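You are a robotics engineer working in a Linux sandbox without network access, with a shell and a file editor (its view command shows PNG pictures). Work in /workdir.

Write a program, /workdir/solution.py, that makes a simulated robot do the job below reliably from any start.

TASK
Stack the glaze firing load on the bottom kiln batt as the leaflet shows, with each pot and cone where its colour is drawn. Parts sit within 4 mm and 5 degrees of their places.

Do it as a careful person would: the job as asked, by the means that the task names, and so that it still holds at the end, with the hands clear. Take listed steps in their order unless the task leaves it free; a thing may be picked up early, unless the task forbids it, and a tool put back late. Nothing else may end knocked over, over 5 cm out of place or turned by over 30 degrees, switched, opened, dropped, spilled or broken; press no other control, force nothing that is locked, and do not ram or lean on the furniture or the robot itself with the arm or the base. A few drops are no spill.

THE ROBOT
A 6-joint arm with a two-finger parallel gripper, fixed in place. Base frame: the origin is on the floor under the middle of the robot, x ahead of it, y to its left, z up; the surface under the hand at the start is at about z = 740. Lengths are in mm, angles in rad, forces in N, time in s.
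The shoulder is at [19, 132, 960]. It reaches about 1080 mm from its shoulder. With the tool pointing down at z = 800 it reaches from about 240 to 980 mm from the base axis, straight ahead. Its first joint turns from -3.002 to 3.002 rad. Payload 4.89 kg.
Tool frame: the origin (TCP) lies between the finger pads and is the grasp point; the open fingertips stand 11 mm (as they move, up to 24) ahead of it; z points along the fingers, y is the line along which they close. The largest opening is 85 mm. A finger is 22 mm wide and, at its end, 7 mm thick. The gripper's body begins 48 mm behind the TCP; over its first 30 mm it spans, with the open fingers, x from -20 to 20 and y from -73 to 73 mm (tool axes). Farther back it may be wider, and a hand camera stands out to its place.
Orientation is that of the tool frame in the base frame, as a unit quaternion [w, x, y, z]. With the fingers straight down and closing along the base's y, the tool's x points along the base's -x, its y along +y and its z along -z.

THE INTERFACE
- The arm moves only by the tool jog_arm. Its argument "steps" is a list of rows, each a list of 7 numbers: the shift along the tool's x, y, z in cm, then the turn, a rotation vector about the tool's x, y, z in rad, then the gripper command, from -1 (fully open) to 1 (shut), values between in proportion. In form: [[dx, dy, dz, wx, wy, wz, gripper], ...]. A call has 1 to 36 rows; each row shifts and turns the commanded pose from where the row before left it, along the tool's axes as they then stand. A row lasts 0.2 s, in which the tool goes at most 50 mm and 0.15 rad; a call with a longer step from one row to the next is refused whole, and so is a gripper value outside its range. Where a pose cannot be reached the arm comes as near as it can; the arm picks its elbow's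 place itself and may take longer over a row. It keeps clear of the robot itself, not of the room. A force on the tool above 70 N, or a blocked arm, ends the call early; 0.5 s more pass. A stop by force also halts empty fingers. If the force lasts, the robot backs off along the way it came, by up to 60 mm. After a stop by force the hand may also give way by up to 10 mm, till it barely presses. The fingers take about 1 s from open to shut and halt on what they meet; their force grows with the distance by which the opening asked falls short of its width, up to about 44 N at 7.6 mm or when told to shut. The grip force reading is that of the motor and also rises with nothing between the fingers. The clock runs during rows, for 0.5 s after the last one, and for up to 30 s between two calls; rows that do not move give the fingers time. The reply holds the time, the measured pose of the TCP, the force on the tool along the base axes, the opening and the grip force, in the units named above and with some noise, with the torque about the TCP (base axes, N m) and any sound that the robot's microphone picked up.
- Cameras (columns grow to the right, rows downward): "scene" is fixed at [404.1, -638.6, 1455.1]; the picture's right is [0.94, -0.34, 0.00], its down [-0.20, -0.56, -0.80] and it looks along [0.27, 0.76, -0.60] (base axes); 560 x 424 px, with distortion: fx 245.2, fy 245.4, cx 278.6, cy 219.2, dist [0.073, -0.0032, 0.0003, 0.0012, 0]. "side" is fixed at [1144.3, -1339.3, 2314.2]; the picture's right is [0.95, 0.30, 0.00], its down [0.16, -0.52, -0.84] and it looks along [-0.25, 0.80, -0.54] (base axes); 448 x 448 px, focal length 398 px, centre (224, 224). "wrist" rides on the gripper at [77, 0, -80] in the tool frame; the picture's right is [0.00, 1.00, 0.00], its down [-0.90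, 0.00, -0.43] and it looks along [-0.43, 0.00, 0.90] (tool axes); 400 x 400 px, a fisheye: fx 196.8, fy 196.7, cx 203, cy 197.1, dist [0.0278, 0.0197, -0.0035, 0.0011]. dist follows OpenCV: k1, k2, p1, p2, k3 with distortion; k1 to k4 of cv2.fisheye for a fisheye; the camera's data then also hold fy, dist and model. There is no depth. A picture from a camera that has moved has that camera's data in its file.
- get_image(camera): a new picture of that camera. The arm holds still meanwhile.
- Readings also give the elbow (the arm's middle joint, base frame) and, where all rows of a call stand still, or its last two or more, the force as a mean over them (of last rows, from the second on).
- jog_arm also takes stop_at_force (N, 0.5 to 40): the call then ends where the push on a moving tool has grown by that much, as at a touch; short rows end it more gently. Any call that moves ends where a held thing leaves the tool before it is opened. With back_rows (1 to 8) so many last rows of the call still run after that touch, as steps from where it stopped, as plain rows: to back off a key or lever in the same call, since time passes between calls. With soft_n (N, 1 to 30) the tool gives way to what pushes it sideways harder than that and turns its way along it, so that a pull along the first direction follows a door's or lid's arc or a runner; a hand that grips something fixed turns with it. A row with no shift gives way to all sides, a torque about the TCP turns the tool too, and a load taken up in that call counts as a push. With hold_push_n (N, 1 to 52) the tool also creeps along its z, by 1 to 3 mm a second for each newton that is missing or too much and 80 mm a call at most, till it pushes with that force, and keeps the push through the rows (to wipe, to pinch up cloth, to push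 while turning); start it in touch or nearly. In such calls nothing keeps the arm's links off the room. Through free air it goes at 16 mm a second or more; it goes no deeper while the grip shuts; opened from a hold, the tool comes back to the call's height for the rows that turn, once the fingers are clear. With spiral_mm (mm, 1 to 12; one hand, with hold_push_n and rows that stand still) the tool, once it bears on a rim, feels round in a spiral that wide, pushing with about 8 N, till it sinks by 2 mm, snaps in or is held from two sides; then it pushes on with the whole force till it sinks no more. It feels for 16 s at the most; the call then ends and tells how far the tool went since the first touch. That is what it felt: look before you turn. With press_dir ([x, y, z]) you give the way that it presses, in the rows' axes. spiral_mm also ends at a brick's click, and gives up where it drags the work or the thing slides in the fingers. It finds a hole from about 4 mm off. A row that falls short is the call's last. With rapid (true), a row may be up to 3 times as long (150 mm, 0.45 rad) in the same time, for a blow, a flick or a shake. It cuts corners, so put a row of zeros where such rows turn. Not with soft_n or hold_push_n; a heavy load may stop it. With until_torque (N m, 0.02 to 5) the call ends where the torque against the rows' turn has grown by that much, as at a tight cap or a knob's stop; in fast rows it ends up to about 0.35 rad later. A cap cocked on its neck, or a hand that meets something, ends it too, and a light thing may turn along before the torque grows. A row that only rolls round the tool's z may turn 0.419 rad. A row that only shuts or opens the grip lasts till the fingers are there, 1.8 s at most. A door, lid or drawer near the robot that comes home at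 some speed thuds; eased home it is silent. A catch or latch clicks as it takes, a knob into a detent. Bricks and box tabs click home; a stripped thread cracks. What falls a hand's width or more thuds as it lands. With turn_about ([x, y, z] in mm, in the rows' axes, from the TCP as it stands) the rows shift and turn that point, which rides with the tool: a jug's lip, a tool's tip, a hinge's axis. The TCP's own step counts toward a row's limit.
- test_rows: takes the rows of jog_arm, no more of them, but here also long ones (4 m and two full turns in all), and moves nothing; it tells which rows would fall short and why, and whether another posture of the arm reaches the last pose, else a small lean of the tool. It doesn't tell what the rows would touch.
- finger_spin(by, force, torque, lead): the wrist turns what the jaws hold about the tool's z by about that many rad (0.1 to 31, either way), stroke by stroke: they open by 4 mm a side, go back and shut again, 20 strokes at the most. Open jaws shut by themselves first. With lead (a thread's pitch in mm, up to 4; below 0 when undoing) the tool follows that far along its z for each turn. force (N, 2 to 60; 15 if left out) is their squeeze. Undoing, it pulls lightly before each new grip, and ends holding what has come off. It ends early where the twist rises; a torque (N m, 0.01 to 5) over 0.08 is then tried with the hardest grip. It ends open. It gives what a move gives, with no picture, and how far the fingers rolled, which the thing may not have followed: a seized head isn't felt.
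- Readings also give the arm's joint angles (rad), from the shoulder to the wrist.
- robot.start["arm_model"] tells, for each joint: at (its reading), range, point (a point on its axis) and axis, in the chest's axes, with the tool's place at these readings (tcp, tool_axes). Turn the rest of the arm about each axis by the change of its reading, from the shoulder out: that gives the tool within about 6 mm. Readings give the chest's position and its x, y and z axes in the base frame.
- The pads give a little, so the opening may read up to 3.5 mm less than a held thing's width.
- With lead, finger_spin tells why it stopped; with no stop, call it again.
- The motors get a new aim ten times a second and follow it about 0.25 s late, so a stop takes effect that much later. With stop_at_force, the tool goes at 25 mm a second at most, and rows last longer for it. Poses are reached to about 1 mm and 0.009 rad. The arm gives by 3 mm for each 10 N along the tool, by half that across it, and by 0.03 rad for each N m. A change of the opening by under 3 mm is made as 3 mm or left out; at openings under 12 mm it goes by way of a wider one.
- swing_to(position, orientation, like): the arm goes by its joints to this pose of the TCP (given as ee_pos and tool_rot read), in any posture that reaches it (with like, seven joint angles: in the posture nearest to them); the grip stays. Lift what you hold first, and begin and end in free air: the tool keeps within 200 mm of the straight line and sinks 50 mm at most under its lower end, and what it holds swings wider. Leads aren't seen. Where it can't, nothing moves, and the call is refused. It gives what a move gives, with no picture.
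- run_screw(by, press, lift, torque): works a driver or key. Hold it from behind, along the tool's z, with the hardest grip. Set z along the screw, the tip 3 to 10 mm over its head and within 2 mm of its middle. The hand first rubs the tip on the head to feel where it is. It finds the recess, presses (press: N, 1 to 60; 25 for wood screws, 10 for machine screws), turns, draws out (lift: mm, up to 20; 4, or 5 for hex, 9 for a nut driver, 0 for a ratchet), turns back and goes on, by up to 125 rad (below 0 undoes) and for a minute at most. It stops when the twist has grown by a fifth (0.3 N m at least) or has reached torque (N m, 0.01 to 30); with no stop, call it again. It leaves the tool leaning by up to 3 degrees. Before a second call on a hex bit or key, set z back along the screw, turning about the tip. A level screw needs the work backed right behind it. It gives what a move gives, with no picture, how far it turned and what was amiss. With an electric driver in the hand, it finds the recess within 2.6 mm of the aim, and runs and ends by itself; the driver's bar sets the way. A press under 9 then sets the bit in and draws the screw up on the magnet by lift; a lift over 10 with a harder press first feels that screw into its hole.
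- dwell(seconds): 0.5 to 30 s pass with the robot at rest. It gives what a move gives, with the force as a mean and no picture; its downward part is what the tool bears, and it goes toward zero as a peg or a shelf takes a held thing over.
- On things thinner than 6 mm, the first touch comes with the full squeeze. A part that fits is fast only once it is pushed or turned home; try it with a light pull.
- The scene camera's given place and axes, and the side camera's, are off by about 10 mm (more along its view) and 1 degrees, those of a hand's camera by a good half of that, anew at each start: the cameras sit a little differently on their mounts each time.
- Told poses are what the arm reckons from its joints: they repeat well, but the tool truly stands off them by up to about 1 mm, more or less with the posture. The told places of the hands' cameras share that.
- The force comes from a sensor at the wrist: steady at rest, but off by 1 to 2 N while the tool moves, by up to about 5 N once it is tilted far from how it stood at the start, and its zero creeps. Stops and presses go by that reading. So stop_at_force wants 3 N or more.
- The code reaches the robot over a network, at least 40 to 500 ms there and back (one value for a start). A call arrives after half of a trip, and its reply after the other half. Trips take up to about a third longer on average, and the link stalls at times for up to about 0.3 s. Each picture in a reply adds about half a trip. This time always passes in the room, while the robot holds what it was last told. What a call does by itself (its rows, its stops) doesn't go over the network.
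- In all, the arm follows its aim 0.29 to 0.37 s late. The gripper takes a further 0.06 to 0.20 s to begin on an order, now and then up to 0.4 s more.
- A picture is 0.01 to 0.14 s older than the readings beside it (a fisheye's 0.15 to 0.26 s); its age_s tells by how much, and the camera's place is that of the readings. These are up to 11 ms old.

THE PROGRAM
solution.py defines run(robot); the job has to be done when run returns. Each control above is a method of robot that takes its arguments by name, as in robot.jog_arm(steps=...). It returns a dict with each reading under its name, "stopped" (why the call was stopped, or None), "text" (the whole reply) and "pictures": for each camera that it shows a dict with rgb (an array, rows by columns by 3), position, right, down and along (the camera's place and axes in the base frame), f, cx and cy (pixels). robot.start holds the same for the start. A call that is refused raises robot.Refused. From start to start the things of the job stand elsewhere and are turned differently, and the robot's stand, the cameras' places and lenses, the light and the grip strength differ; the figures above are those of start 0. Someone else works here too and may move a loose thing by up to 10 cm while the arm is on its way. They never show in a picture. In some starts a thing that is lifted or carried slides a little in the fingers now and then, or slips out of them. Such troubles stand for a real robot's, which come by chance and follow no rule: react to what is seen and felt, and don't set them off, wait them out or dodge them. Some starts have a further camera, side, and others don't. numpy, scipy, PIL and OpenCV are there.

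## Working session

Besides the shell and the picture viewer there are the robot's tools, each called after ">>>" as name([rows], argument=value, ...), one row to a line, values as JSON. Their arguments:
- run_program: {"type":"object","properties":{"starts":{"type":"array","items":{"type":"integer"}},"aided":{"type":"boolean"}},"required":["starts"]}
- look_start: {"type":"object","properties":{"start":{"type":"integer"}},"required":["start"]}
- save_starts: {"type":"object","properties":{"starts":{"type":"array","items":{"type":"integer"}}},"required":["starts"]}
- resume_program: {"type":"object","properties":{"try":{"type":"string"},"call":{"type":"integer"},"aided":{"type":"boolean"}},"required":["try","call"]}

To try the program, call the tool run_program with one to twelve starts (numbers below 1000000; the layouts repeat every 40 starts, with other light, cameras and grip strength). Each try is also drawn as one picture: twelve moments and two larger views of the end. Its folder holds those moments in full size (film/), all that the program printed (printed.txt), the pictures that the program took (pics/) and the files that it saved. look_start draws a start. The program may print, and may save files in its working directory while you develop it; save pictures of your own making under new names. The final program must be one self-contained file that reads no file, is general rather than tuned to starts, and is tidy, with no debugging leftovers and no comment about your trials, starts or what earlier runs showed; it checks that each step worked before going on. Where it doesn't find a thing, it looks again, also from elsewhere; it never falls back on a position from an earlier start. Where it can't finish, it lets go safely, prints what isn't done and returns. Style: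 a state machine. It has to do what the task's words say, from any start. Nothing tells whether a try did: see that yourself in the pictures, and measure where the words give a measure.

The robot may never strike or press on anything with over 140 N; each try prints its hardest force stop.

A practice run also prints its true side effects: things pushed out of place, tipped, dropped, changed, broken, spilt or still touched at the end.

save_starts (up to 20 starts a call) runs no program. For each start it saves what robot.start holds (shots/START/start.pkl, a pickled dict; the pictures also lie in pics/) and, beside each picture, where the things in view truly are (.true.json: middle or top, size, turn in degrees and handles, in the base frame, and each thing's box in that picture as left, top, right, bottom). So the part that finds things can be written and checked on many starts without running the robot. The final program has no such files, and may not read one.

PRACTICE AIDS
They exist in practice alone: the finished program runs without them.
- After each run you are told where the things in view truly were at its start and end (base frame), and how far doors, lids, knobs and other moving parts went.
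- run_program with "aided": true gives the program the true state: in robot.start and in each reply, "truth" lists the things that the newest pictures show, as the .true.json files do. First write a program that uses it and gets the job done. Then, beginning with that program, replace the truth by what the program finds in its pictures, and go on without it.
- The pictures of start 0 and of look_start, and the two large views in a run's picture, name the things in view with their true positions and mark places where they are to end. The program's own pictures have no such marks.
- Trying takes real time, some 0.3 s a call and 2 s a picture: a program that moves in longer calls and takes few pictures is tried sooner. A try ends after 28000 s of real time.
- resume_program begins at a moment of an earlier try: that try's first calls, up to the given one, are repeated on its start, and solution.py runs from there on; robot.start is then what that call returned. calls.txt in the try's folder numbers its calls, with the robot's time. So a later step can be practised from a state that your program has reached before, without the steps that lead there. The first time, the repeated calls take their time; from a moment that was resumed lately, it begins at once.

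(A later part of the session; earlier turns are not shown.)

```bash
cd /workdir && cat src/k_job.py
```

```text
from j_bench import *
# ---------------------------------------------------------------- the job

OVERVIEW_HEIGHT, OVERVIEW_REACH = 1130.0, 640.0
OVERVIEW_TURNS = np.radians([(-15, 90), (20, 90), (55, 90), (40, -90), (5, -90), (-25, -90)])
SURVEY_AIMS = [(-440, -150), (-420, -290), (-280, -290), (-290, -150), (-140, -290),
               (140, -290), (280, -290), (290, -150), (420, -290), (440, -150)]
HOVER, SIGHTING, SQUEEZE, TOUCH, PUSH = 70.0, 32.0, 7.0, 4.0, 10.0
PROBES = [(0, 0), (0, 0), (1.3, 0), (-1.3, 0), (0, 1.1), (0, -1.1), (2.6, 0), (-2.6, 0),
          (1.3, 1.5), (1.3, -1.5), (-1.3, 1.5), (-1.3, -1.5), (3.9, 0), (-3.9, 0), (0, 2.3), (0, -2.3)]
MOST_TROUBLES, MOST_SURVEYS, MOST_INSPECTIONS = 30, 7, 4


class State(Enum):
    OVERVIEW, CALIBRATE, READ, SURVEY, CHOOSE, LOCATE, DRAG, PICK, NUDGE, CARRY, PLACE, RELEASE, CHECK = range(13)
    INSPECT, SEEK, RECOVER, PUT_BACK, FINISH, END = range(13, 19)


class Move:
    """A part's way to its place or, without one, to a spot where it is put aside."""

    def __init__(self, part, place, grip, tool, goal):
        self.part, self.place, self.grip, self.tool, self.goal = part, place, grip, tool, goal
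        self.hold, self.former_holds, self.slides = grip.hold, [], 0
        self.short = bool(place) and stands_near(part, goal)

    @property
    def sinks(self):
        return self.place.sinks if self.place else 0.0


class Job:
    """The state machine. Each state is a method that returns the next state."""

    def __init__(self, robot):
        self.arm, self.bench, self.move = Arm(robot), None, None
        self.views, self.shunned = [], []
        self.troubles, self.surveys, self.stuck = 0, 0, 0
        self.step, self.inspections = None, []
        self.amiss, self.just_searched = None, False

    def run(self):
        state = State.OVERVIEW
        while state is not State.END:
            note("==", state.name)  #dev
            try:
                state = getattr(self, state.name.lower())()
            except (Trouble, np.linalg.LinAlgError) as trouble:
                print(f"{state.name.lower()}: {trouble}")
                self.troubles += 1
                if state is State.FINISH:
                    state = State.END
                else:
                    state = State.RECOVER if self.troubles < MOST_TROUBLES + 4 else State.FINISH

    # ---- helpers

    @property
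    def held(self):
        return self.move.part if self.move and self.move.part.held else None

    @property
    def grip_holds(self):
        return self.arm.width > self.arm.opening + 2.0

    def check_grip(self):
        if not self.grip_holds:
            raise Trouble(f"the {self.move.part.kind.name} has left the fingers")

    def travel(self, goal, opening=None):
        """Go to a pose by a clear way, with the fingers going to an opening. Returns whether there was a way."""
        arm, held = self.arm, self.held
        route = find_route(arm.tool, goal, Room(self.bench.obstacles(held)), max(arm.width, opening or 0),
                           held and (held.shape, self.move.hold))
        if route:
            arm.opening = opening or arm.opening
            arm.follow(route)
        return bool(route)

    def look_at(self, point, distance, seen_from=(), facing=None):
        """A view of a point, or None if there is no place to look from."""
        poses = islice(vantages(self.arm, point, distance, self.bench.obstacles(), seen_from, facing), 0, 12, 4)
        return self.arm.look() if any(self.travel(pose, 85) for pose in poses) else None

    def look_round(self, point, distance, count):
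        views = []
        for _ in range(count):
            views += filter(None, [self.look_at(point, distance, [view.place.p for view in views])])
        if not views:
            raise Trouble("there is no place to look from")
        return views

    def sight_base(self, view):
        """Bring the goal up to date with where its base stands."""
        move, bench = self.move, self.bench
        if move.place:
            if not bench.track(bench.only(move.place.base), [view]):
                self.amiss = move.goal.p
                raise Trouble(f"the {move.place.base.name} isn't where it was")
            move.goal = bench.goal(move.place)

    def sight_load(self):
        """Look where the held part sits in the fingers. Returns whether it has kept its place there."""
        move, view = self.move, self.arm.look()
        self.check_grip()
        part, expected = move.part, view.tool @ move.hold
        seen = find_in_hand(part, view, [*move.former_holds, move.hold], self.bench.things(part))
        note("in hand", seen.give is FIRM, view.tool.to_local(seen.centre) - move.hold.to_world(part.shape.middle), (view.tool.R.T @ rotvec(seen.pose.R @ expected.R.T))[1] * 57.3, seen.support, seen.seen, self.arm.width)  #dev
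        if seen.give is SLID:
            move.former_holds.append(move.hold)
        part.pose, move.hold = seen.pose, view.tool.inv() @ seen.pose
        self.sight_base(view)
        snap(view, [part] + ([self.bench.only(move.place.base)] if move.place else []), self.bench.things())  #dev
        shift, swing = apart(expected, seen.pose)
        return shift < 5 and swing < 0.08

    def setting(self):
        """The tool pose that sets the held part at its goal."""
        move = self.move
        return stood_at(move.part.kind, self.arm.tool @ move.hold, move.goal) @ move.hold.inv()

    def offset(self):
        """From the goal to where the held part is."""
        return (self.arm.tool @ self.move.hold).p - self.move.goal.p

    # ---- getting to know the bench

    def overview(self):
        arm = self.arm
        arm.line(arm.tool.shifted(max(0.0, OVERVIEW_HEIGHT - arm.tool.p[2]) * UP), 1.0, 0)
        for azimuth, turn in OVERVIEW_TURNS + 0.15 * self.troubles:
            spot = (ARM_FOOT + OVERVIEW_REACH * heading(azimuth))[:2]
            arm.follow(swing(arm.tool, Pose(tool_rotation(azimuth + turn), [*spot, OVERVIEW_HEIGHT])))
            self.views.append(arm.look())
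        plates = find_plates(self.views, arm.camera)
        if plates is None:
            raise Trouble("the batt and the shelf weren't found")
        arm.camera.calibrated = True
        for view in self.views:
            view.forget()
        leaflet = find_leaflet(self.views, plates)
        if leaflet is None:
            raise Trouble("the leaflet wasn't found")
        self.bench = Bench(plates, leaflet)
        note("plates", plates[0].pose, plates[1].pose, leaflet.pose, plates[0].support, plates[1].support, leaflet.support)  #dev
        return State.CALIBRATE

    def calibrate(self):
        plates, camera = self.bench.plates(), self.arm.camera
        self.views += self.look_round(plates[0].centre, 200, 4)
        fit(plates, self.views, (4, 3, 2), others=[self.bench.leaflet], camera=camera)
        for plate in plates:
            reseat(plate, nearest_views(self.views, plate.centre, 5))
        fit(plates, self.views, (3, 2, 1.5, 1.5), others=[self.bench.leaflet], camera=camera)
        fit([self.bench.leaflet], self.views)
        camera.cast = colour_cast(plates, self.views)
        for view in self.views:
            view.forget()
        note("plates", plates[0].pose, plates[1].pose, self.bench.leaflet.pose, plates[0].support, plates[1].support, self.arm.camera.error * [1, 1, 1, 57, 57, 57], camera.cast)  #dev
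        return State.READ

    def read_spots(self, spots, half_width, seen_from):
        """The colours at spots of the leaflet, in a close view of their own."""
        leaflet = self.bench.leaflet
        for _ in range(2):
            view = self.look_at(leaflet.pose.to_world((*np.mean(spots, 0), 0)), 200, seen_from, leaflet.pose.R[:, 2])
            if view:
                seen_from.append(view.place.p)
                page = Body(LEAFLET, leaflet.pose, NEARLY)
                fit([page], [view])
                snap(view, [page], [])  #dev
                colours = drawn_colours(view, page, spots, half_width)
                if colours is not None and page.support > 0.3:
                    return colours
        raise Trouble("the leaflet can't be seen well")

    def read(self):
        lower_eyes, upper_eyes = [], []
        for _ in range(3):
            lower = self.read_spots(DRAWN_LOWER_POTS, 3.0, lower_eyes)
            upper = self.read_spots(DRAWN_UPPER_POTS + DRAWN_CONES, 0.7, upper_eyes)
            pots, cones = name_pots(np.vstack([lower, upper[:2]]), self.arm.camera.cast), name_cones(upper[2:])
            note("read", pots, cones, upper[2:])  #dev
            if pots and cones:
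                self.bench.places = places_for(pots, cones)
                return State.SURVEY
        raise Trouble("the leaflet's colours aren't plain")

    def survey(self):
        """Look over the whole bench; each time from a little elsewhere."""
        bench, views, first = self.bench, [], not self.bench.fixtures
        aside = (0, 130, -40, 60)[self.surveys % 4]
        self.surveys += 1
        for x, y in SURVEY_AIMS:
            point = bench.area.to_world((x + np.sign(x) * max(aside, 0), y + aside, BOARD_Z))
            views += filter(None, [self.look_at(point, 270, [view.place.p for view in views[-2:]])])
        frame, size = bench.area @ flat_pose(0, -180, 0), (1200, 720)
        if first:
            views, self.views = views + self.views, []
            fit(bench.plates(), views, others=[bench.leaflet], camera=self.arm.camera)
            note("camera", self.arm.camera.error * [1, 1, 1, 57, 57, 57], *[p.pose for p in bench.plates()])  #dev
            bench.boards = find_boards(views, frame, size, bench.things())
            bench.fixtures = [Body(BATTENS, bench.only(SHELVES).pose)]
            note("boards", *[(b.pose, b.support) for b in bench.boards])  #dev
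        else:
            frame, size = bench.area @ flat_pose(0, -50, 0), (1400, 1000)
        bench.scan(views, frame, size)
        if first:
            bench.add_rack()
        return State.CHOOSE

    def seek(self):
        """Look closely round the spot where something is amiss; over the whole bench if that doesn't clear it up."""
        bench = self.bench
        point = np.array([*self.amiss[:2], max(bench.floors(self.amiss, 0)) + 15])
        self.troubles, self.amiss = self.troubles + 1, None
        views = self.look_round(point, 250, 3)
        if any(plate.kind is BATTS and plate.beside(point) < 70 for plate in bench.plates()):
            bench.review(views)
        bench.scan(views, flat_pose(*point[:2], 0), (380, 380))
        self.just_searched = True
        return State.SURVEY if bench.lacking() and self.surveys < 4 else State.CHOOSE

    # ---- moving one part

    def choose(self):
        bench, self.move = self.bench, None
        places, batt_known = bench.open_places(), any(plate.kind is BATTS for plate in bench.plates())
        pairs = [(place, part) for place in places for part in bench.loose() if batt_known and place.takes(part)]
        for place, part in pairs:
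            if part.give is STANDING and sits_at(part, bench.goal(place), min(place.tolerance, CLOSE_SHIFT)):
                bench.fill(place, part)
                return State.CHOOSE
        missing = (places and not pairs) or not batt_known
        if self.troubles > MOST_TROUBLES or self.stuck > 3 or (missing and self.surveys >= MOST_SURVEYS):
            self.step = GIVEN_UP
            return State.INSPECT if batt_known and GIVEN_UP not in self.inspections else State.FINISH
        if missing:
            return State.SURVEY
        before, self.step = self.step, places[0].step if places else DONE
        due = self.step in (SHELF_STEP, DONE) and self.step != before
        if due and self.inspections.count(self.step) < MOST_INSPECTIONS:
            return State.INSPECT
        if not places:
            return State.FINISH
        pairs.sort(key=lambda pair: self.urgency(*pair))
        blockers = [bench.blockers(part, bench.goal(place)) for place, part in pairs]
        self.move = (self.unshelving() or self.early_move(places)
                     or self.direct_move([pair for pair, others in zip(pairs, blockers) if not others])
                     or (self.move_aside(blockers[0][0]) if blockers[0] else self.move_aside(*pairs[0][::-1])))
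        self.stuck = 0 if self.move else self.stuck + 1
        if not self.move:
            place, part = pairs[0]
            self.amiss = part.centre
            if self.stuck == 1 and part.give is not STANDING:
                bench.empty_spots.append(part.centre)
            raise Trouble(f"there is no grip for {place}")
        return State.LOCATE

    def urgency(self, place, part):
        """Parts that lie on the batt come first, then upright ones, and of those the nearest."""
        on_batt = self.bench.only(BATTS).beside(part.centre) < 0
        return not on_batt, part.pose.tilt > 0.7, np.linalg.norm(part.pose.p - self.bench.goal(place).p)

    def unshelving(self):
        """A move that takes a badly seated shelf off the load, which is then inspected anew. Else None."""
        bench = self.bench
        for part in bench.loose():
            if part.kind is SHELVES and bench.only(BATTS).beside(part.centre) < 30:
                self.step = None
                return self.move_aside(part)
        return None

    def early_move(self, places):
        """Pots on the shelf may bar the arm's way to a far holder: a move that fetches it nearer first, or None."""
        bench = self.bench
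        pots = [Body(POT, bench.goal(place)) for place in places if place.kind is POTS and place.base is SHELVES]
        place = next(place for place in bench.places if place.kind is HOLDERS)
        holder = next((part for part in bench.loose() if place.takes(part)), None)
        if holder is None or len(pots) < len(SHELF_POT_SPOTS):
            return None
        cost = plan_move(holder, [(0.0, bench.goal(place))], grips_for(HOLDERS), bench.obstacles(holder) + pots)[0]
        note("look ahead", cost)  #dev
        return self.move_aside(holder, place) if cost > 4 else None

    def direct_move(self, pairs):
        """An easy move of one of the parts to its place, else the least hard one, else None."""
        bench, best = self.bench, (np.inf, None)
        for place, part in pairs:
            cost, *plan = plan_move(part, [(0.0, bench.goal(place))], grips_for(part.kind), bench.obstacles(part),
                                    self.shunned)
            note("plan", place, part.pose, cost, plan[0] and (*plan[0].sort[0][1:], *plan[0].sort[1:], joints_for(plan[1])))  #dev
            best = min(best, (cost, (part, place, *plan)), key=cost_of)
            if cost < 5:
                break
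        return best[1] and Move(*best[1])

    def move_aside(self, part, place=None):
        """A move that gets a part out of the way, or to a spot from which it can go to its place. Else None."""
        others, grips = self.bench.obstacles(part), grips_for(part.kind)
        goals = [(plan_move(part.copy(pose), [(0.0, self.bench.goal(place))], grips, others)[0] if place else 0.0, pose)
                 for pose in self.bench.resting_poses(part)]
        goals = [(min(cost, 20.0), pose) for cost, pose in goals]
        cost, *plan = plan_move(part, goals, grips + rough_grips_for(part.kind), others, self.shunned)
        note("plan aside", part.kind.name, cost, plan[0] and (*plan[0].sort[0][1:], *plan[0].sort[1:], plan[0].rough, plan[0].opening, joints_for(plan[1]), plan[2]))  #dev
        if cost == np.inf or (part.kind is HOLDERS and plan[0].skew > 0.3):
            drag = plan_drag(part, others)
            cost, *plan = drag if drag[0] < np.inf else (cost, *plan)
            note("plan drag", drag[0], drag[1] and (drag[1].spot, drag[2], joints_for(drag[2]), drag[3]))  #dev
        return Move(part, None, *plan) if cost < np.inf else None

    def locate(self):
        """From above the part, see that it and its neighbours are still there, and aim exactly."""
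        move, bench = self.move, self.bench
        part, hover = move.part, move.tool.shifted(HOVER * UP)
        self.shunned.append(move.grip)
        wide = Room(bench.obstacles()).tightness(hover, 85) < 2
        if not ((wide and self.travel(hover, 85)) or self.travel(hover, move.grip.opening)):
            raise Trouble(f"there is no clear way to the {part.kind.name}")
        self.shunned.pop()
        self.amiss, view = part.centre, self.arm.look()
        seen = settle(part.copy(give=standing_give(part)), [view], bench.things(part))
        there = seen.support > 0.2 and seen.match > 0.2
        found = there and seen.support > 0.35 and np.linalg.norm(seen.centre - part.centre) < 5
        shares = [colour_inside(other, [view], bench.things(other)) for other in bench.loose()
                  if np.linalg.norm(other.centre - part.centre) < 170]
        moved = any(len(share) > 25 and np.mean(share) < 0.15 for share in shares)
        note("locate", seen.centre - part.centre, seen.support, seen.match, seen.seen, [np.mean(s) for s in shares if len(s) > 25])  #dev
        snap(view, [seen], bench.things(part))  #dev
        if not there:
            bench.empty_spots += [part.centre] * self.just_searched
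        if (moved or not found) and not (self.just_searched and there):
            return State.SEEK
        if right_way_round(seen, [view], bench.things(part)) is not seen.pose:
            part.pose, self.amiss = right_way_round(seen, [view], bench.things(part)), None
            raise Trouble("the prop lies the other way round")
        if found:
            pose = stood_at(part.kind, part.pose, seen.pose)
            move.tool, part.pose = pose @ part.pose.inv() @ move.tool, pose
        if move.short:
            self.sight_base(view)
        self.just_searched = False
        return State.DRAG if isinstance(move.grip, Hook) else State.PICK

    def drag(self):
        """Set the shut fingertips into or onto a part that no grip fits, and draw it to where one does."""
        move, arm = self.move, self.arm
        arm.set_opening(move.grip.opening)
        arm.line(move.tool.shifted((HOVER - 10) * UP), still=1)
        touched = arm.feel([move.tool.shifted((HOVER - 20) * UP), move.tool.shifted(-2 * UP)], TOUCH, 10)
        note("hooked", move.tool.inv() @ arm.tool, arm.tool.p - move.tool.p, arm.force)  #dev
        if arm.leant or arm.tool.p[2] > move.tool.p[2] + 6:
            raise Trouble(f"the fingertips didn't get down to the {move.part.kind.name} freely")
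        draw = (move.goal.to_world(move.grip.spot) - move.part.pose.to_world(move.grip.spot)) * LEVEL_PART
        arm.feel([arm.tool.shifted(draw + HOOK_PLAY * unit(draw) - 0.8 * touched * UP)], PUSH)
        note("dragged", bool(arm.stopped), arm.tool.p - move.tool.p, arm.force)  #dev
        move.part.pose, self.amiss = move.goal, move.goal.p
        arm.line(arm.tool.shifted(HOVER * UP), still=0)
        return State.SEEK

    def pick(self):
        move, arm = self.move, self.arm
        part, grip, arm.opening = move.part, move.grip, move.grip.opening
        self.shunned.append(grip)
        arm.line(move.tool.shifted((HOVER - 10) * UP), still=1)
        to_floor = 3.0 * (part.kind is CONES and grip.rough)
        arm.feel([move.tool.shifted((HOVER - 20) * UP), move.tool.shifted(-to_floor * UP)], 6.0)
        if arm.leant or arm.tool.p[2] > move.tool.p[2] + 3:
            raise Trouble(f"the hand didn't get down to the {part.kind.name} freely")
        arm.set_opening(grip.width - SQUEEZE)
        note("gripped", move.tool.inv() @ arm.tool, arm.force, arm.width, arm.grip_force)  #dev
        if part.kind is CONES and not grip.rough:
            self.square_up()
        if not (self.grip_holds or grip.rough):
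            self.bench.empty_spots.append(part.centre)
        if not self.grip_holds or arm.width > (grip.opening - 4 if grip.rough else grip.width + 2.5):
            raise Trouble(f"the fingers shut to {arm.width:.0f} mm on the {part.kind.name}")
        move.hold = grip.hold.shifted(arm.tool.to_local(move.tool.p) * [1, 0, 1])
        if move.short:
            self.shunned.pop()
            return State.NUDGE
        if arm.feel([arm.tool.shifted(20 * UP)], 20.0) and self.grip_holds:
            arm.feel([move.tool], TOUCH)
            raise Trouble(f"the {part.kind.name} is caught")
        part.held, self.amiss = True, None
        self.shunned.pop()
        self.check_grip()
        arm.line(arm.tool.shifted((HOVER - 20) * UP), still=0)
        return State.CARRY

    def square_up(self):
        """A cone that is caught by two edges reads too wide; turn the fingers till a pad lies flat on it."""
        move, arm, way = self.move, self.arm, 1
        for _ in range(4):
            width, pose = arm.width, move.part.pose
            twist = np.pi / 6 - np.arccos(min(width / CONE_SIDE, 1))
            if twist < 0.045 or width > CONE_SIDE + 1:
                return
            move.part.pose = pose @ flat_pose(0, 0, 0, way * twist)
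            move.tool = move.part.pose @ pose.inv() @ move.tool
            arm.set_opening(move.grip.width + 7)
            arm.feel([move.tool], 6.0)
            arm.set_opening(move.grip.width - SQUEEZE)
            note("squared", way * twist * 57.3, arm.width)  #dev
            way = way if arm.width < width else -way

    def nudge(self):
        """Slide a part that stands close to its place into it, with what it bears."""
        for _ in range(3):
            tool = self.setting().shifted(0.5 * UP)
            if np.linalg.norm(self.offset()[:2]) < 0.45 and apart(self.arm.tool, tool)[1] < 0.012:
                break
            self.arm.feel([tool], TOUCH, 20)
        note("nudged", self.offset())  #dev
        return State.RELEASE

    def carry(self):
        move = self.move
        room, goal = Room(self.bench.obstacles(move.part), 2.0), move.goal.shifted(4.0 * move.grip.rough * UP)
        _, tool = best_setting(move.part.kind, goal, move.grip, room, move.hold, self.arm.joints[5])
        if tool is None:
            raise Trouble(f"the {move.part.kind.name} can't be set down in this grip")
        self.check_grip()
        if not self.travel(tool.shifted((move.sinks + (60 if move.grip.skew else SIGHTING)) * UP)):
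            raise Trouble(f"there is no clear way for the {move.part.kind.name}")
        self.check_grip()
        return State.PLACE

    def place(self):
        move, arm = self.move, self.arm
        if not (move.grip.skew or self.sight_load()) and move.slides < 3:
            move.slides += 1
            return State.CARRY
        if move.sinks > 7:
            self.insert()
            return State.RELEASE
        tool = self.setting()
        arm.feel([tool.shifted(rise * UP) for rise in (move.sinks + 18, move.sinks + 6, -6)], TOUCH, 10)
        note("touch", bool(arm.stopped), self.offset(), arm.force)  #dev
        self.check_grip()
        if self.offset()[2] > 2.5 and move.slides < 2:
            move.slides += 1
            arm.line(arm.tool.shifted(12 * UP))
            return State.PLACE
        if self.offset()[2] > 10 and not move.grip.skew:
            raise Trouble(f"the {move.part.kind.name} met something on its way down")
        return State.RELEASE

    def release(self):
        move, arm = self.move, self.arm
        pose = arm.tool @ move.hold
        arm.set_opening(move.grip.let_go)
        self.bench.shift(move.part, pose.shifted((move.goal.p[2] - pose.p[2]) * UP))
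        move.part.held, self.amiss = False, move.part.centre
        arm.line(arm.tool.shifted(HOVER * UP))
        return State.CHECK

    def insert(self):
        """Lower the part into or over its seat. Where it meets the rim, look again and probe, mostly along the pads."""
        move, arm = self.move, self.arm
        for index, (ahead, aside) in enumerate(PROBES):
            if index in (0, 1, 2, 8):
                arm.line(self.setting().shifted((move.sinks + (SIGHTING if index in (1, 8) else 6)) * UP))
                self.sight_load()
                if apart(arm.tool, self.setting())[1] > 0.012:
                    arm.line(self.setting().shifted((move.sinks + 6) * UP), still=1)
            across = arm.tool.R[:, 1] * LEVEL_PART
            for _ in range(2):
                height = self.push_in(ahead * np.cross(across, UP) + aside * across)
                if height < 0.42 * move.sinks:
                    return
                arm.jog([arm.tool.shifted(max(2.0, move.sinks + 3 - height) * UP)])
                if height > move.sinks - 1.2:
                    break
            if height > move.sinks + 3.5 and index > 1:
                break
        raise Trouble(f"the {move.part.kind.name} doesn't go home")

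    def push_in(self, probe):
        """Bring the held part down, so far beside its goal. Returns how high over the goal it stops."""
        move, arm = self.move, self.arm
        for _ in range(3):
            shift = probe + (move.sinks + 3) * UP - self.offset()
            if np.linalg.norm(shift[:2]) < 0.45:
                break
            arm.jog([arm.tool.shifted(max(shift[2], 0) * UP), arm.tool.shifted(shift)], 1)
        arm.feel([arm.tool.shifted(-(self.offset()[2] + 5) * UP)], TOUCH if move.part.kind is CONES else PUSH, 30)
        note("probe", 0, bool(arm.stopped), self.offset(), arm.force)  #dev
        self.check_grip()
        return self.offset()[2]

    def check(self):
        """See that the part that was let go stands where it should. A cone's turn is left to the inspection."""
        move, bench = self.move, self.bench
        part, view = move.part, self.arm.look()
        self.sight_base(view)
        give = UNTURNED if part.kind is CONES and move.place else STANDING
        seen = settle(part.copy(stood_at(part.kind, part.pose, move.goal), give), [view], bench.things(part))
        note("check", move.goal.inv() @ seen.pose, seen.support, seen.seen)  #dev
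        snap(view, [seen], bench.things(part))  #dev
        if seen.support < 0.35:
            return State.SEEK
        part.pose, part.give, self.amiss = seen.pose, STANDING if seen.pose.tilt < 0.1 else LOOSE, None
        if move.place:
            move.place.tries += 1
            if sits_at(part, move.goal, move.place.tolerance):
                bench.fill(move.place, part)
                return State.CHOOSE
        self.troubles += 1 if move.place else 0.5
        return State.CHOOSE

    def inspect(self):
        """Look the load over: before the shelf hides its lower level, and at the end, done or not."""
        bench = self.bench
        self.inspections.append(self.step)
        self.amiss = bench.only(BATTS).centre + (95 if bench.shelved() else 20) * UP
        views = self.look_round(self.amiss, 220, 3)
        if any(place.part for place in bench.places if place.kind is CONES):
            views += self.look_round(bench.only(HOLDERS).centre + 25 * UP, 150, 3)
        if not bench.review(views):
            return State.SEEK
        self.amiss = None
        return State.CHOOSE

    # ---- when things go wrong, and the end

    def recover(self):
        """Get the hand free and clear, then look at what is amiss."""
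        arm, move, held = self.arm, self.move, self.held
        if not (self.bench and self.bench.places):
            return State.FINISH if self.troubles > 3 else State.READ if self.bench else State.OVERVIEW
        if held and self.grip_holds:
            arm.line(arm.tool.shifted(20 * UP), still=0)
            if move.place:
                self.shunned.append(move.grip)
                held.pose, self.step = arm.tool @ move.hold, None
                room = Room(self.bench.obstacles(held))
                for goal in self.bench.resting_poses(held):
                    if best_setting(held.kind, goal, move.grip, room, move.hold)[1] is not None:
                        move.place, move.goal = None, goal
                        return State.CARRY
            return State.PUT_BACK
        if held:
            self.amiss = arm.tool.p
            self.bench.forget(held)
        self.move = None
        if move:
            arm.set_opening(max(arm.opening, move.grip.opening))
            arm.line(arm.tool.shifted(np.clip(move.tool.p[2] + HOVER - arm.tool.p[2], 25, HOVER) * UP), still=0)
        return State.CHOOSE if self.amiss is None else State.SEEK

    def put_back(self):
        """Set the held part down where it came from."""
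        arm, move = self.arm, self.move
        if not self.travel(move.tool.shifted(40 * UP)):
            raise Trouble(f"there is no clear way back for the {move.part.kind.name}")
        arm.feel([move.tool.shifted(-3 * UP)], TOUCH, 15)
        move.part.pose = arm.tool @ move.hold
        arm.set_opening(move.grip.opening)
        move.part.held, self.amiss = False, move.part.centre
        arm.line(arm.tool.shifted(HOVER * UP), still=0)
        return State.SEEK

    def finish(self):
        """Say what isn't done, let go of what may still be held, and take the hand clear."""
        arm, places = self.arm, self.bench.places if self.bench else []
        for place in places:
            if not place.part:
                print("Not done:", place)
        if not places:
            print("Not done: nothing was stacked.")
        if self.held:
            arm.feel([Pose(arm.tool.R, [*arm.tool.p[:2], TABLE_Z])], TOUCH)
            arm.set_opening(self.move.grip.opening)
        arm.line(raised(arm.tool, OVERVIEW_HEIGHT - 80) or arm.tool, 1.0)
        if places and all(place.part for place in places):
            print("The load is stacked.")
        return State.END


def run(robot):
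    Job(robot).run()
```

```bash
cd /workdir && cat src/h_plan.py
```

```text
from g_search import *
# ---------------------------------------------------------------- keeping clear


@lru_cache(maxsize=None)
def hand_shape(opening):
    return Shape(hand_pieces(opening), spacing=5.0)


def arm_balls(q):
    """Centres and radii of balls that fill the arm, the gripper's body and the camera."""
    elbow, end, side, wrist, tool = arm_points(q)
    z, link = tool.R[:, 2], unit(wrist - end - WRIST_SIDE * side)
    shoulder, upper_arm = ARM_FOOT + UPPER_ARM_SIDE * side, elbow - ARM_FOOT
    rods = [(shoulder, shoulder + 0.75 * upper_arm, (73, 73), 16),
            (shoulder + 0.75 * upper_arm, shoulder + upper_arm, (75, 83), 8),
            (elbow + 15 * side, elbow + 170 * side, (71, 71), 7),
            (elbow + FOREARM_SIDE * side, end + FOREARM_SIDE * side, (69, 67), 18),
            (end, end + WRIST_SIDE * side, (60, 58), 7),
            (end + WRIST_SIDE * side - 20 * link, wrist, (58, 58), 7),
            (wrist - 20 * z, tool.p - 110 * z, (58, 44), 8),
            (tool.to_world((80, 0, -92)), tool.to_world((45, 0, -130)), (29, 29), 3)]
    return (np.vstack([np.linspace(a, b, count) for a, b, _, count in rods]),
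            np.concatenate([np.linspace(*radii, count) for _, _, radii, count in rods]))


class Room:
    """The things to keep clear of. With slack, the hand and the arm may come that much closer to them."""

    def __init__(self, bodies, slack=0.0):
        skins = [body.pose.to_world(body.shape.skin) for body in bodies]
        self.walls = [body for body in bodies if body.shape in (LEAFLET, FENCE)]
        self.slabs = [body for body in bodies if body.shape.radius > 70 and body not in self.walls]
        small = [skin for skin, body in zip(skins, bodies) if body.shape.radius <= 70]
        self.small = np.vstack([np.zeros((0, 3)), *small])
        self.cones = [body for body in bodies if body.shape is CONE]
        self.tree, self.slack = cKDTree(np.vstack([np.zeros((1, 3))] + skins)), slack

    def arm_gap(self, q):
        centres, radii = arm_balls(q)
        distances = self.tree.query(centres, distance_upper_bound=125)[0]
        stand = np.maximum(np.hypot(centres[:, 0], centres[:, 1]) - STAND_RADIUS, centres[:, 2] - STAND_TOP)
        return float((np.min([distances, stand, centres[:, 2] - TABLE_Z], axis=0) - radii).min())

    def gaps(self, body):
        """A body's distance from small things, from the leaflet or the fence, and from slabs or the table."""
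        near = self.small[np.abs(self.small - body.centre).max(1) < body.shape.radius + 15]
        skin = body.pose.to_world(body.shape.skin)
        low = skin[skin[:, 2] < max([TABLE_Z] + [slab.top for slab in self.slabs]) + 25]
        walls = [wall for wall in self.walls if wall.gap(body.centre) < body.shape.radius + 40]
        return (body.gap(near).min(initial=40.0),
                min([40.0] + [wall.gap(skin).min() for wall in walls]),
                min([skin[:, 2].min() - TABLE_Z] + [slab.gap(low).min(initial=40.0) for slab in self.slabs]))

    def tightness(self, tool, opening):
        """A cost for having the hand there: infinite if that is out of reach or touches something."""
        q = joints_for(tool, 0.03 * self.slack)
        arm = -np.inf if q is None else self.arm_gap(q) + self.slack
        if arm < 3:
            return np.inf
        hand = Body(hand_shape(round(opening)), tool)
        small, wall, slab = np.add(self.gaps(hand), self.slack)
        if small < 2 or wall < 5 or slab < 1:
            return np.inf
        cone = min([40.0] + [hand.gap(cone.pose.to_world(CONE.frame)).min() for cone in self.cones
                             if np.linalg.norm(cone.centre - tool.p) < 90])
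        return (2.0 * np.exp(-(small - 2) / 4) + 3.0 * np.exp(-(cone - 2) / 2.5) + 0.3 * np.exp(-slab)
                + 2.0 * np.exp(-(min(arm, wall) - 3) / 7) + 2.0 * np.exp(-(q[2] - JOINT_LOW[2]) / 0.15)
                + 0.5 * np.exp(-(JOINT_HIGH[5] - abs(q[5])) / 0.1))

    def column(self, tool, opening):
        """The cost of coming straight down to a pose."""
        cost = 0.0
        for rise in (0, 18, 45, 80):
            cost = max(cost, self.tightness(tool.shifted(rise * UP), opening))
            if cost == np.inf:
                break
        return cost


# ---------------------------------------------------------------- choosing a grip

EVERY_WAY = np.radians(np.arange(0, 360, 15))
LEANS = np.radians([0, 8, 16, 24, 32, 40, 50, 60, 75, 90, 105, 120, 135, 150, 180])
LET_GO, CONE_LET_GO = 12.0, 7.5

# A way to set the pads on a part, at a height and a place along the hand's heading. That spot lies at a depth
# from the fingertips or, without a depth, as high as their lowest corner and by toe towards that corner.
Way = namedtuple("Way", "cost height depth place toe", defaults=(None, 0.0, 7.0))

# For each kind: the headings of the hand, its greatest lean, the width, and the ways.
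GRIPS = {
    SETTERS: (EVERY_WAY, 0.9, 51.0, [Way(0.0, 2.0), Way(0.8, 4.5), Way(0.5, 2.0, toe=0.0), Way(1.5, 2.0, toe=-7.0)]),
    POTS: (EVERY_WAY, np.pi, 46.0, [Way(0.0, 39, 12), Way(0.5, 39, 6)]),
    PROPS: (EVERY_WAY, np.pi, 26.0, [Way(0.0, 48, 14), Way(0.3, 48, 5), Way(0.6, 57, 8), Way(0.8, 34, 5)]),
    SHELVES: (np.radians([90, 270]), 0.3, 31.5, [Way(0.0, -5.0, toe=0.0), Way(1.0, 1.5, toe=0.0)]),
    HOLDERS: (BOTH_WAYS, 0.9, 28.0, [Way(0.0, 2.0), Way(1.0, 6.0), Way(2.0, 9.5)]
              + [Way(abs(place - 6) / 20, 2.0, place=place) for place in (-42, -32, -18, 18, 32, 42)]),
    CONES: (np.radians([0, 60, 120, 180, 240, 300]), 0.9, 13.5, [Way(0.0, 15.0, toe=4.0), Way(1.0, 19.0)]),
}


class Grip:
    """A way to hold a part: hold is the part's pose in the tool frame.

    A rough grip only serves to put a part where it can be taken properly; it is given in a frame on the floor that
    the part lies on. Its fingers may come askew and turn the part about the upright as they shut.
    """

    def __init__(self, kind, yaw, lean, way, skew=0.0, floor=None, width=None):
        self.width, self.rough, self.skew = width or GRIPS[kind][2], floor is not None, abs(skew)
        self.opening = min((self.width + 22 * abs(np.sin(skew))) / np.cos(skew) + LET_GO + 2, 85.0)
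        self.let_go = self.opening if self.rough else self.width + (CONE_LET_GO if kind is CONES else LET_GO)
        self.cost = way.cost + 1.2 * min(abs(lean), 1.0) ** 1.5 + 2 * abs(skew) + 2 * self.rough
        self.cost += 4 * max(-lean, 0) * (kind is CONES and not self.rough)
        self.sort = (way, lean) if kind.period == ROUND and not self.rough else (way, lean, yaw)
        R, tip = tool_rotation(yaw, lean), fingertip(self.width)
        spot = way.place * heading(yaw * (not self.rough)) + way.height * UP
        if kind is CONES and not self.rough:
            spot += 2.25 * np.cos(3 * yaw) * heading(yaw - np.pi / 2)
        if way.depth is None:
            pad = R @ (way.toe * np.clip(lean / 0.45, -1, 1), 0, tip - 4)
            pad[2] = min((R @ (x, 0, tip))[2] for x in (-11, 11))
        else:
            pad = R @ (0, 0, tip - way.depth)
        tool, floor = Pose(R, spot - pad), floor or Pose()
        self.hold, self.approach = (floor @ tool).inv(), floor @ tool.turned((0, 0, skew), spot)


@lru_cache(maxsize=None)
def grips_for(kind):
    yaws, most_lean, _, ways = GRIPS[kind]
    leans = [sign * lean for lean in LEANS if lean <= most_lean for sign in ((1, -1) if 0 < lean < np.pi else (1,))]
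    return [Grip(kind, *choice) for choice in product(yaws, leans, ways)]


@lru_cache(maxsize=None)
def rough_grips_for(kind):
    """For a far holder, for a lying prop by its ends, and for a lying cone by the pads' corners."""
    skews = np.radians([0, 15, -15, 28, -28, 38, -38])
    if kind is PROPS:
        floor = Pose([(0, 0, 1), (1, 0, 0), (0, 1, 0)], (-13, 0, PROP.middle[2]))
        choices = product(BOTH_WAYS, np.radians([0, 12, -12, 24, -24, 34, -34]), [Way(0.5, 2.5, toe=0.0)])
        return [Grip(kind, *choice, floor=floor, width=2 * PROP.middle[2]) for choice in choices]
    if kind is CONES:
        faces = [Pose(np.column_stack([UP, np.cross(UP, down), -down]), 4.55 * down)
                 for down in map(heading, np.radians([90, 210, 330]))]
        ways = [Way(abs(place - 21) / 12, 1.3, place=place, toe=11.0) for place in (13, 21, 28, 35)]
        leans = np.radians([0, 22, -22, 35, -35, 45, -45, 55, -55])
        return [Grip(kind, *choice) for choice in product(BOTH_WAYS, leans, ways, skews, faces)]
    ways = [Way(abs(place) / 25, 2.0, place=place) for place in (-42, -30, -15, 0, 15, 30, 42)]
    choices = product(BOTH_WAYS, np.radians([24, -24, 34, -34, 44, -44]), ways, skews)
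    return [Grip(kind, yaw, lean, way, skew, Pose()) for yaw, lean, way, skew in choices
            if kind is HOLDERS and abs(way.place) + 26 * abs(np.sin(skew)) < 50]


def equivalents(kind, pose):
    """The poses in which a part of this kind would look the same."""
    turns = EVERY_WAY if kind.period == ROUND else np.arange(0, 2 * np.pi - 0.1, kind.period)
    return [pose @ flat_pose(0, 0, 0, turn) for turn in turns]


def levelled(part):
    """The part's pose; a round one is spun till its y axis lies level."""
    if part.kind.period != ROUND or part.pose.tilt < 0.05:
        return part.pose
    up = part.pose.R[2]
    return part.pose @ flat_pose(0, 0, 0, np.arctan2(up[1], up[0]))


def handy(tool):
    """Whether the fingers point downward and close about level."""
    return tool.R[2, 2] < -0.4 and abs(tool.R[2, 1]) < 0.6


def best_setting(kind, goal, grip, room, hold=None, roll=0.0):
    """The cheapest tool pose that puts a part in this grip at the goal, as (cost, tool)."""
    best = (np.inf, None)
    tools = [pose @ (hold or grip.hold).inv() for pose in equivalents(kind, goal)]
    joints = [joints_for(tool, 0.03 * room.slack) if handy(tool) else None for tool in tools]
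    options = [(0.15 * abs(q[5] - roll), tool) for q, tool in zip(joints, tools) if q is not None]
    for cost, tool in sorted(options, key=cost_of):
        if cost + 0.1 < best[0]:
            best = min(best, (cost + room.column(tool, grip.let_go), tool), key=cost_of)
    return best


def can_shut(part, grip, tool, room):
    """Whether the fingers, which reach farther as they shut, and the part that they turn keep clear of the room."""
    if any(room.tightness(tool, opening) == np.inf for opening in (grip.width, (grip.width + grip.opening) / 2)):
        return False
    before, after = (min(room.gaps(Body(part.shape, pose.shifted(3 * UP)))) for pose in (part.pose, tool @ grip.hold))
    return not grip.skew or after > min(1, before - 1)


def plan_move(part, goals, grips, others, shunned=()):
    """The cheapest grip that takes the part and sets it at one of the goals, which are given with their costs.

    Returns (cost, grip, tool at the part, goal).
    """
    here, pose = Room(others if part.kind is SHELVES else [*others, part]), levelled(part)
    there, shutting = Room([other for other in others if not rides_on(other, part)]), Room(others, 1.0)
    options, settings, best = [], {}, (np.inf, None, None, None)
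    for grip in grips:
        tool = pose @ grip.approach
        if handy(tool) and joints_for(tool) is not None:
            options.append((grip.cost + 3 * abs(tool.R[2, 1]) + 1.5 * shunned.count(grip), grip, tool))
    for cost, grip, tool in sorted(options, key=cost_of):
        if cost + 0.8 * min(map(cost_of, settings.values()), default=0.0) + 0.15 > best[0]:
            break
        if cost + settings.get(grip.sort, [0.0])[0] < best[0]:
            cost += here.column(tool, grip.opening)
            if cost < best[0] and can_shut(part, grip, tool, shutting):
                if grip.sort not in settings:
                    settings[grip.sort] = min([(extra + best_setting(part.kind, goal, grip, there)[0], goal)
                                               for extra, goal in goals], key=cost_of, default=(np.inf, None))
                best = min(best, (cost + settings[grip.sort][0], grip, tool, settings[grip.sort][1]), key=cost_of)
    return best


# ---------------------------------------------------------------- dragging a part that no grip fits

# The shut fingertips in a part's hollow or pressed on its top; spot is where their lowest edge lies in its frame.
Hook = namedtuple("Hook", "spot opening hold", defaults=(1.0, None))
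HOOK_PLAY, HOOK_TURNS, HOOK_LEANS = 3.0, np.arange(-0.5, 0.6, 0.125), np.arange(0.45, 0.9, 0.08)
DRAW_TURNS, DRAW_LENGTHS = np.radians([0, 25, -25, 50, -50, 75, -75, 100, -100]), (12, 20, 30, 40, 55, 70, 90)


def lies(part):
    """Whether a part lies on its side, so that it may roll."""
    return part.kind in (POTS, PROPS, CONES) and abs(part.pose.R[2, 2]) < 0.5


def hook_spots(part, x):
    """The points to set the fingertips on, with their costs; on a holder they lie by the hole at x."""
    pose, up = part.pose, part.pose.R[:, 2]
    out = heading(azimuth_of(pose.to_world((x, 0, 0))))
    if lies(part):
        skin = pose.to_world(part.shape.skin)
        return [(0.0, skin[skin[:, 2] > part.top - 1].mean(0))]
    if part.kind is SETTERS:
        return [(0.0, pose.p + SETTER_FLOOR * up - 10 * out), (1.0, pose.p + 10.8 * up - 23 * out)]
    hole = pose.to_world((x, 0, HOLDER_THICK))
    return [(0.0, hole - 5 * up), (1.0, hole - 2 * up - 4.5 * out), (1.6, hole + x / 2.9 * pose.R[:, 0])]


def hooks_for(part, x, room):
    """The ways to set the fingertips on a part, as (cost, tightness, hook, tool); the cheapest first."""
    if lies(part):
        axis = np.arctan2(*part.pose.R[1::-1, 2])
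        stances = [(lean, axis + turn, lean) for turn in BOTH_WAYS for lean in (0.0, 0.2, 0.4)]
    else:
        out = azimuth_of(part.pose.to_world((x, 0, 0)))
        stances = [(abs(turn) + abs(lean - 0.6), out + turn, lean) for turn in HOOK_TURNS for lean in HOOK_LEANS]
    options = []
    for (cost, spot), (extra, yaw, lean), back in product(hook_spots(part, x), stances, BOTH_WAYS):
        R = tool_rotation(yaw + back, lean, yaw)
        edge = R @ (-11 * np.sign(R[2, 0]) * (lean > 0), 0, fingertip(0))
        tool = Pose(R, spot - edge)
        options.append((cost + extra, room.column(tool, 0), Hook(part.pose.to_local(spot)), tool))
    return sorted((option for option in options if option[1] < np.inf), key=lambda option: sum(option[:2]))


def trailed(pose, x, draw, length):
    """Where a part gets to when it is drawn by its middle, or at x; then it trails like a cart of that length."""
    if not x:
        return pose.shifted(draw)
    for _ in range(10):
        hook = pose.to_world((x, 0, 0)) + draw / 10
        axis = np.sign(x) * (hook - pose.to_world((x - np.sign(x) * length, 0, 0)))
        pose = flat_pose(*hook, np.arctan2(axis[1], axis[0])) @ flat_pose(-x, 0, 0)
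    return pose


def hardness(part, room):
    """A quick measure of how hard it is to take a part. Where no grip fits, it goes by the reach."""
    best, pose = 8 + max(reach_of(part.pose.p) - 850, 0) / 10, levelled(part)
    for grip in (rough_grips_for if part.kind is CONES else grips_for)(part.kind)[::2]:
        tool = pose @ grip.approach
        if grip.cost < best and handy(tool) and abs(tool.R[2, 1]) < 0.3:
            best = min(best, grip.cost + room.tightness(tool, grip.opening))
    return best


def draw_ways(part, x):
    """The directions to draw a part in, with their costs: along its axis if it lies, else towards the robot."""
    if lies(part):
        axis = np.arctan2(*part.pose.R[1::-1, 2])
        return [(2 * abs(turn), heading(axis + back + turn)) for back in BOTH_WAYS for turn in (0.0, 0.3, -0.3)]
    return [(0.4 * abs(turn), -heading(azimuth_of(part.pose.to_world((x, 0, 0))) + turn)) for turn in DRAW_TURNS]


def plan_drag(part, others):
    """The cheapest way to draw a part to where it is easier to take. Returns (cost, hook, tool at the part, goal)."""
    room, options, best = Room(others), [], (np.inf, None, None, None)
    if not (lies(part) or (part.kind in (HOLDERS, SETTERS) and part.pose.tilt < 0.5)):
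        return best
    foot = part.bottom if lies(part) else part.pose.p[2]
    under = [slab for slab in room.slabs if slab.beside(part.centre) < 30 and abs(slab.top - foot) < 6]
    floor = max((slab.top for slab in under), default=TABLE_Z)
    start = part.pose if lies(part) else flat_pose(*part.pose.p[:2], floor, part.pose.yaw)

    def margins(pose):
        """From small things, from the leaflet, from slabs, and of the part's middle from the edge of its slab."""
        body = Body(part.shape, pose.shifted(3 * UP))
        return *room.gaps(body), max((-slab.beside(body.centre) for slab in under), default=40.0)

    needed = np.minimum((14, 14, 1, 35), np.subtract(margins(start), 1))
    hooks = {x: hooks_for(part, x, room) for x, _ in (CONE_SPOTS[::2] if part.kind is HOLDERS else CONE_SPOTS[1:2])}
    for x in filter(hooks.get, hooks):
        for cost, way in draw_ways(part, x):
            for length in DRAW_LENGTHS:
                goal, *extremes = (trailed(start, x, length * way, cart) for cart in (130, 85, 900))
                left = np.min([margins(pose) for pose in extremes], axis=0)
                if np.any(left < needed):
                    break
                pushed = max(-np.sign(x) * length * way @ start.R[:, 0] - 20, 0)
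                extra = cost + length / 40 + pushed / 20 + 2 * np.exp(-left[0] / 5) + hardness(part.copy(goal), room)
                options.append((extra, x, length * way, goal))
    for extra, x, draw, goal in sorted(options, key=cost_of):
        for cost, tightness, hook, tool in hooks[x]:
            if extra + cost + 2 * tightness < best[0]:
                way = [room.tightness(pose, 0) for pose in straight(tool, tool.shifted(draw))]
                cost += 2 * max(tightness, *way, room.column(tool.shifted(draw), 0))
                best = min(best, (extra + cost, hook, tool, goal), key=cost_of)
    return best


# ---------------------------------------------------------------- routes and places to look from

CRUISING_Z = BOARD_Z + 80.0
SIDE_STEPS = np.vstack([ring(35, 10, count=8), ring(80, 20, count=8)])


def swing(a, b):
    """The poses on the way from a to b when all joints turn evenly."""
    first, last = joints_for(a, 0.12), joints_for(b, 0.12)
    count = int(max(apart(a, b)[0] / 18, np.abs(last - first).max() / 0.08)) + 1
    return [arm_points(q)[4] for q in np.linspace(first, last, count + 1)[1:-1]] + [b]


def raised(tool, height):
    """The pose lifted to a height, and drawn in if that is needed to reach it."""
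    inward = unit((ARM_FOOT - tool.p) * LEVEL_PART)
    for back in range(0, 260, 20):
        pose = tool.shifted(max(0.0, height - tool.p[2]) * UP + back * inward)
        if joints_for(pose, 0.12) is not None:
            return pose
    return None


def find_route(start, goal, room, opening, load=None):
    """A clear way, as low as may be: up, round by the joints and down, if need be by steps aside. Else None."""

    def gaps(tool):
        q = joints_for(tool, 0.12)
        if q is None:
            return np.full(4, -np.inf)
        around = room.gaps(Body(hand_shape(round(opening)), tool))
        if load:
            around = np.minimum(around, room.gaps(Body(load[0], tool @ load[1])))
        return np.array([room.arm_gap(q), *around])

    def clear(path):
        return all(np.all(gaps(pose) >= needed) for pose in path)

    def way_up(tool, height, steps):
        for foot in [tool, *map(tool.shifted, steps)]:
            top = raised(foot, height)
            path = top and [tool, *(straight(tool, foot) if foot is not tool else []), *straight(foot, top)]
            if path and clear(path):
                return path
        return None

    needed = np.minimum([8, 15, 15, 15], np.minimum(gaps(start), gaps(goal)) - 1.5)
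    hanging = max(tool.p[2] - Body(load[0], tool @ load[1]).bottom for tool in (start, goal)) if load else 24.0
    for steps, lift in product(([], SIDE_STEPS), (0, 30, 60, 100, 160, 240, 330)):
        height = max(min(start.p[2], goal.p[2]), CRUISING_Z + hanging) + lift
        up = way_up(start, height, steps)
        down = up and way_up(goal, height, steps)
        across = down and swing(up[-1], down[-1])
        if across and clear(across):
            return up[1:] + across + down[-2::-1]
    return None


def vantages(arm, point, distance, bodies, seen_from=(), facing=None):
    """Poses that show a point, from another side than the given eyes did; the best first."""
    room, mount, out = Room(bodies), arm.camera.mount, azimuth_of(point)
    screens = [body for body in bodies if body.gap(point) > 8]
    options = []
    for yaw in EVERY_WAY:
        for lean, towards in ((0, 0), (0.3, out), (0.55, out), (0.35, yaw)):
            R = tool_rotation(yaw, lean, towards)
            for back, farther in ((0, 0), (0, 70), (70, 0), (140, 0), (0, 160)):
                eye = point - R @ mount.R[:, 2] * (distance + farther) - back * heading(out)
                tool = Pose(R, eye - R @ mount.p)
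                q = joints_for(tool) if min(eye[2], tool.p[2]) > 865 and reach_of(tool.p) > LEAST_REACH else None
                if q is not None:
                    cost = 0.6 * lean + (back + farther) / 90 + np.abs(q - arm.joints) @ [0.5, 0.3, 0.3, 0.2, 0.3, 0.2]
                    for old in seen_from:
                        cost += 2.5 * np.exp(-(angle_between(eye - point, old - point) / 0.5) ** 2)
                    cost += 0 if facing is None else 4 * angle_between(eye - point, facing) ** 2
                    heapq.heappush(options, (cost, len(options), False, tool, eye))
    while options and options[0][0] < np.inf:
        cost, index, checked, tool, eye = heapq.heappop(options)
        if checked:
            yield tool
        elif not Body(hand_shape(85), tool).hides(point[None], eye, 12)[0]:
            cost += 2 * room.tightness(tool, 85) + 3 * any(body.hides(point[None], eye)[0] for body in screens)
            heapq.heappush(options, (cost, index, True, tool, eye))
```

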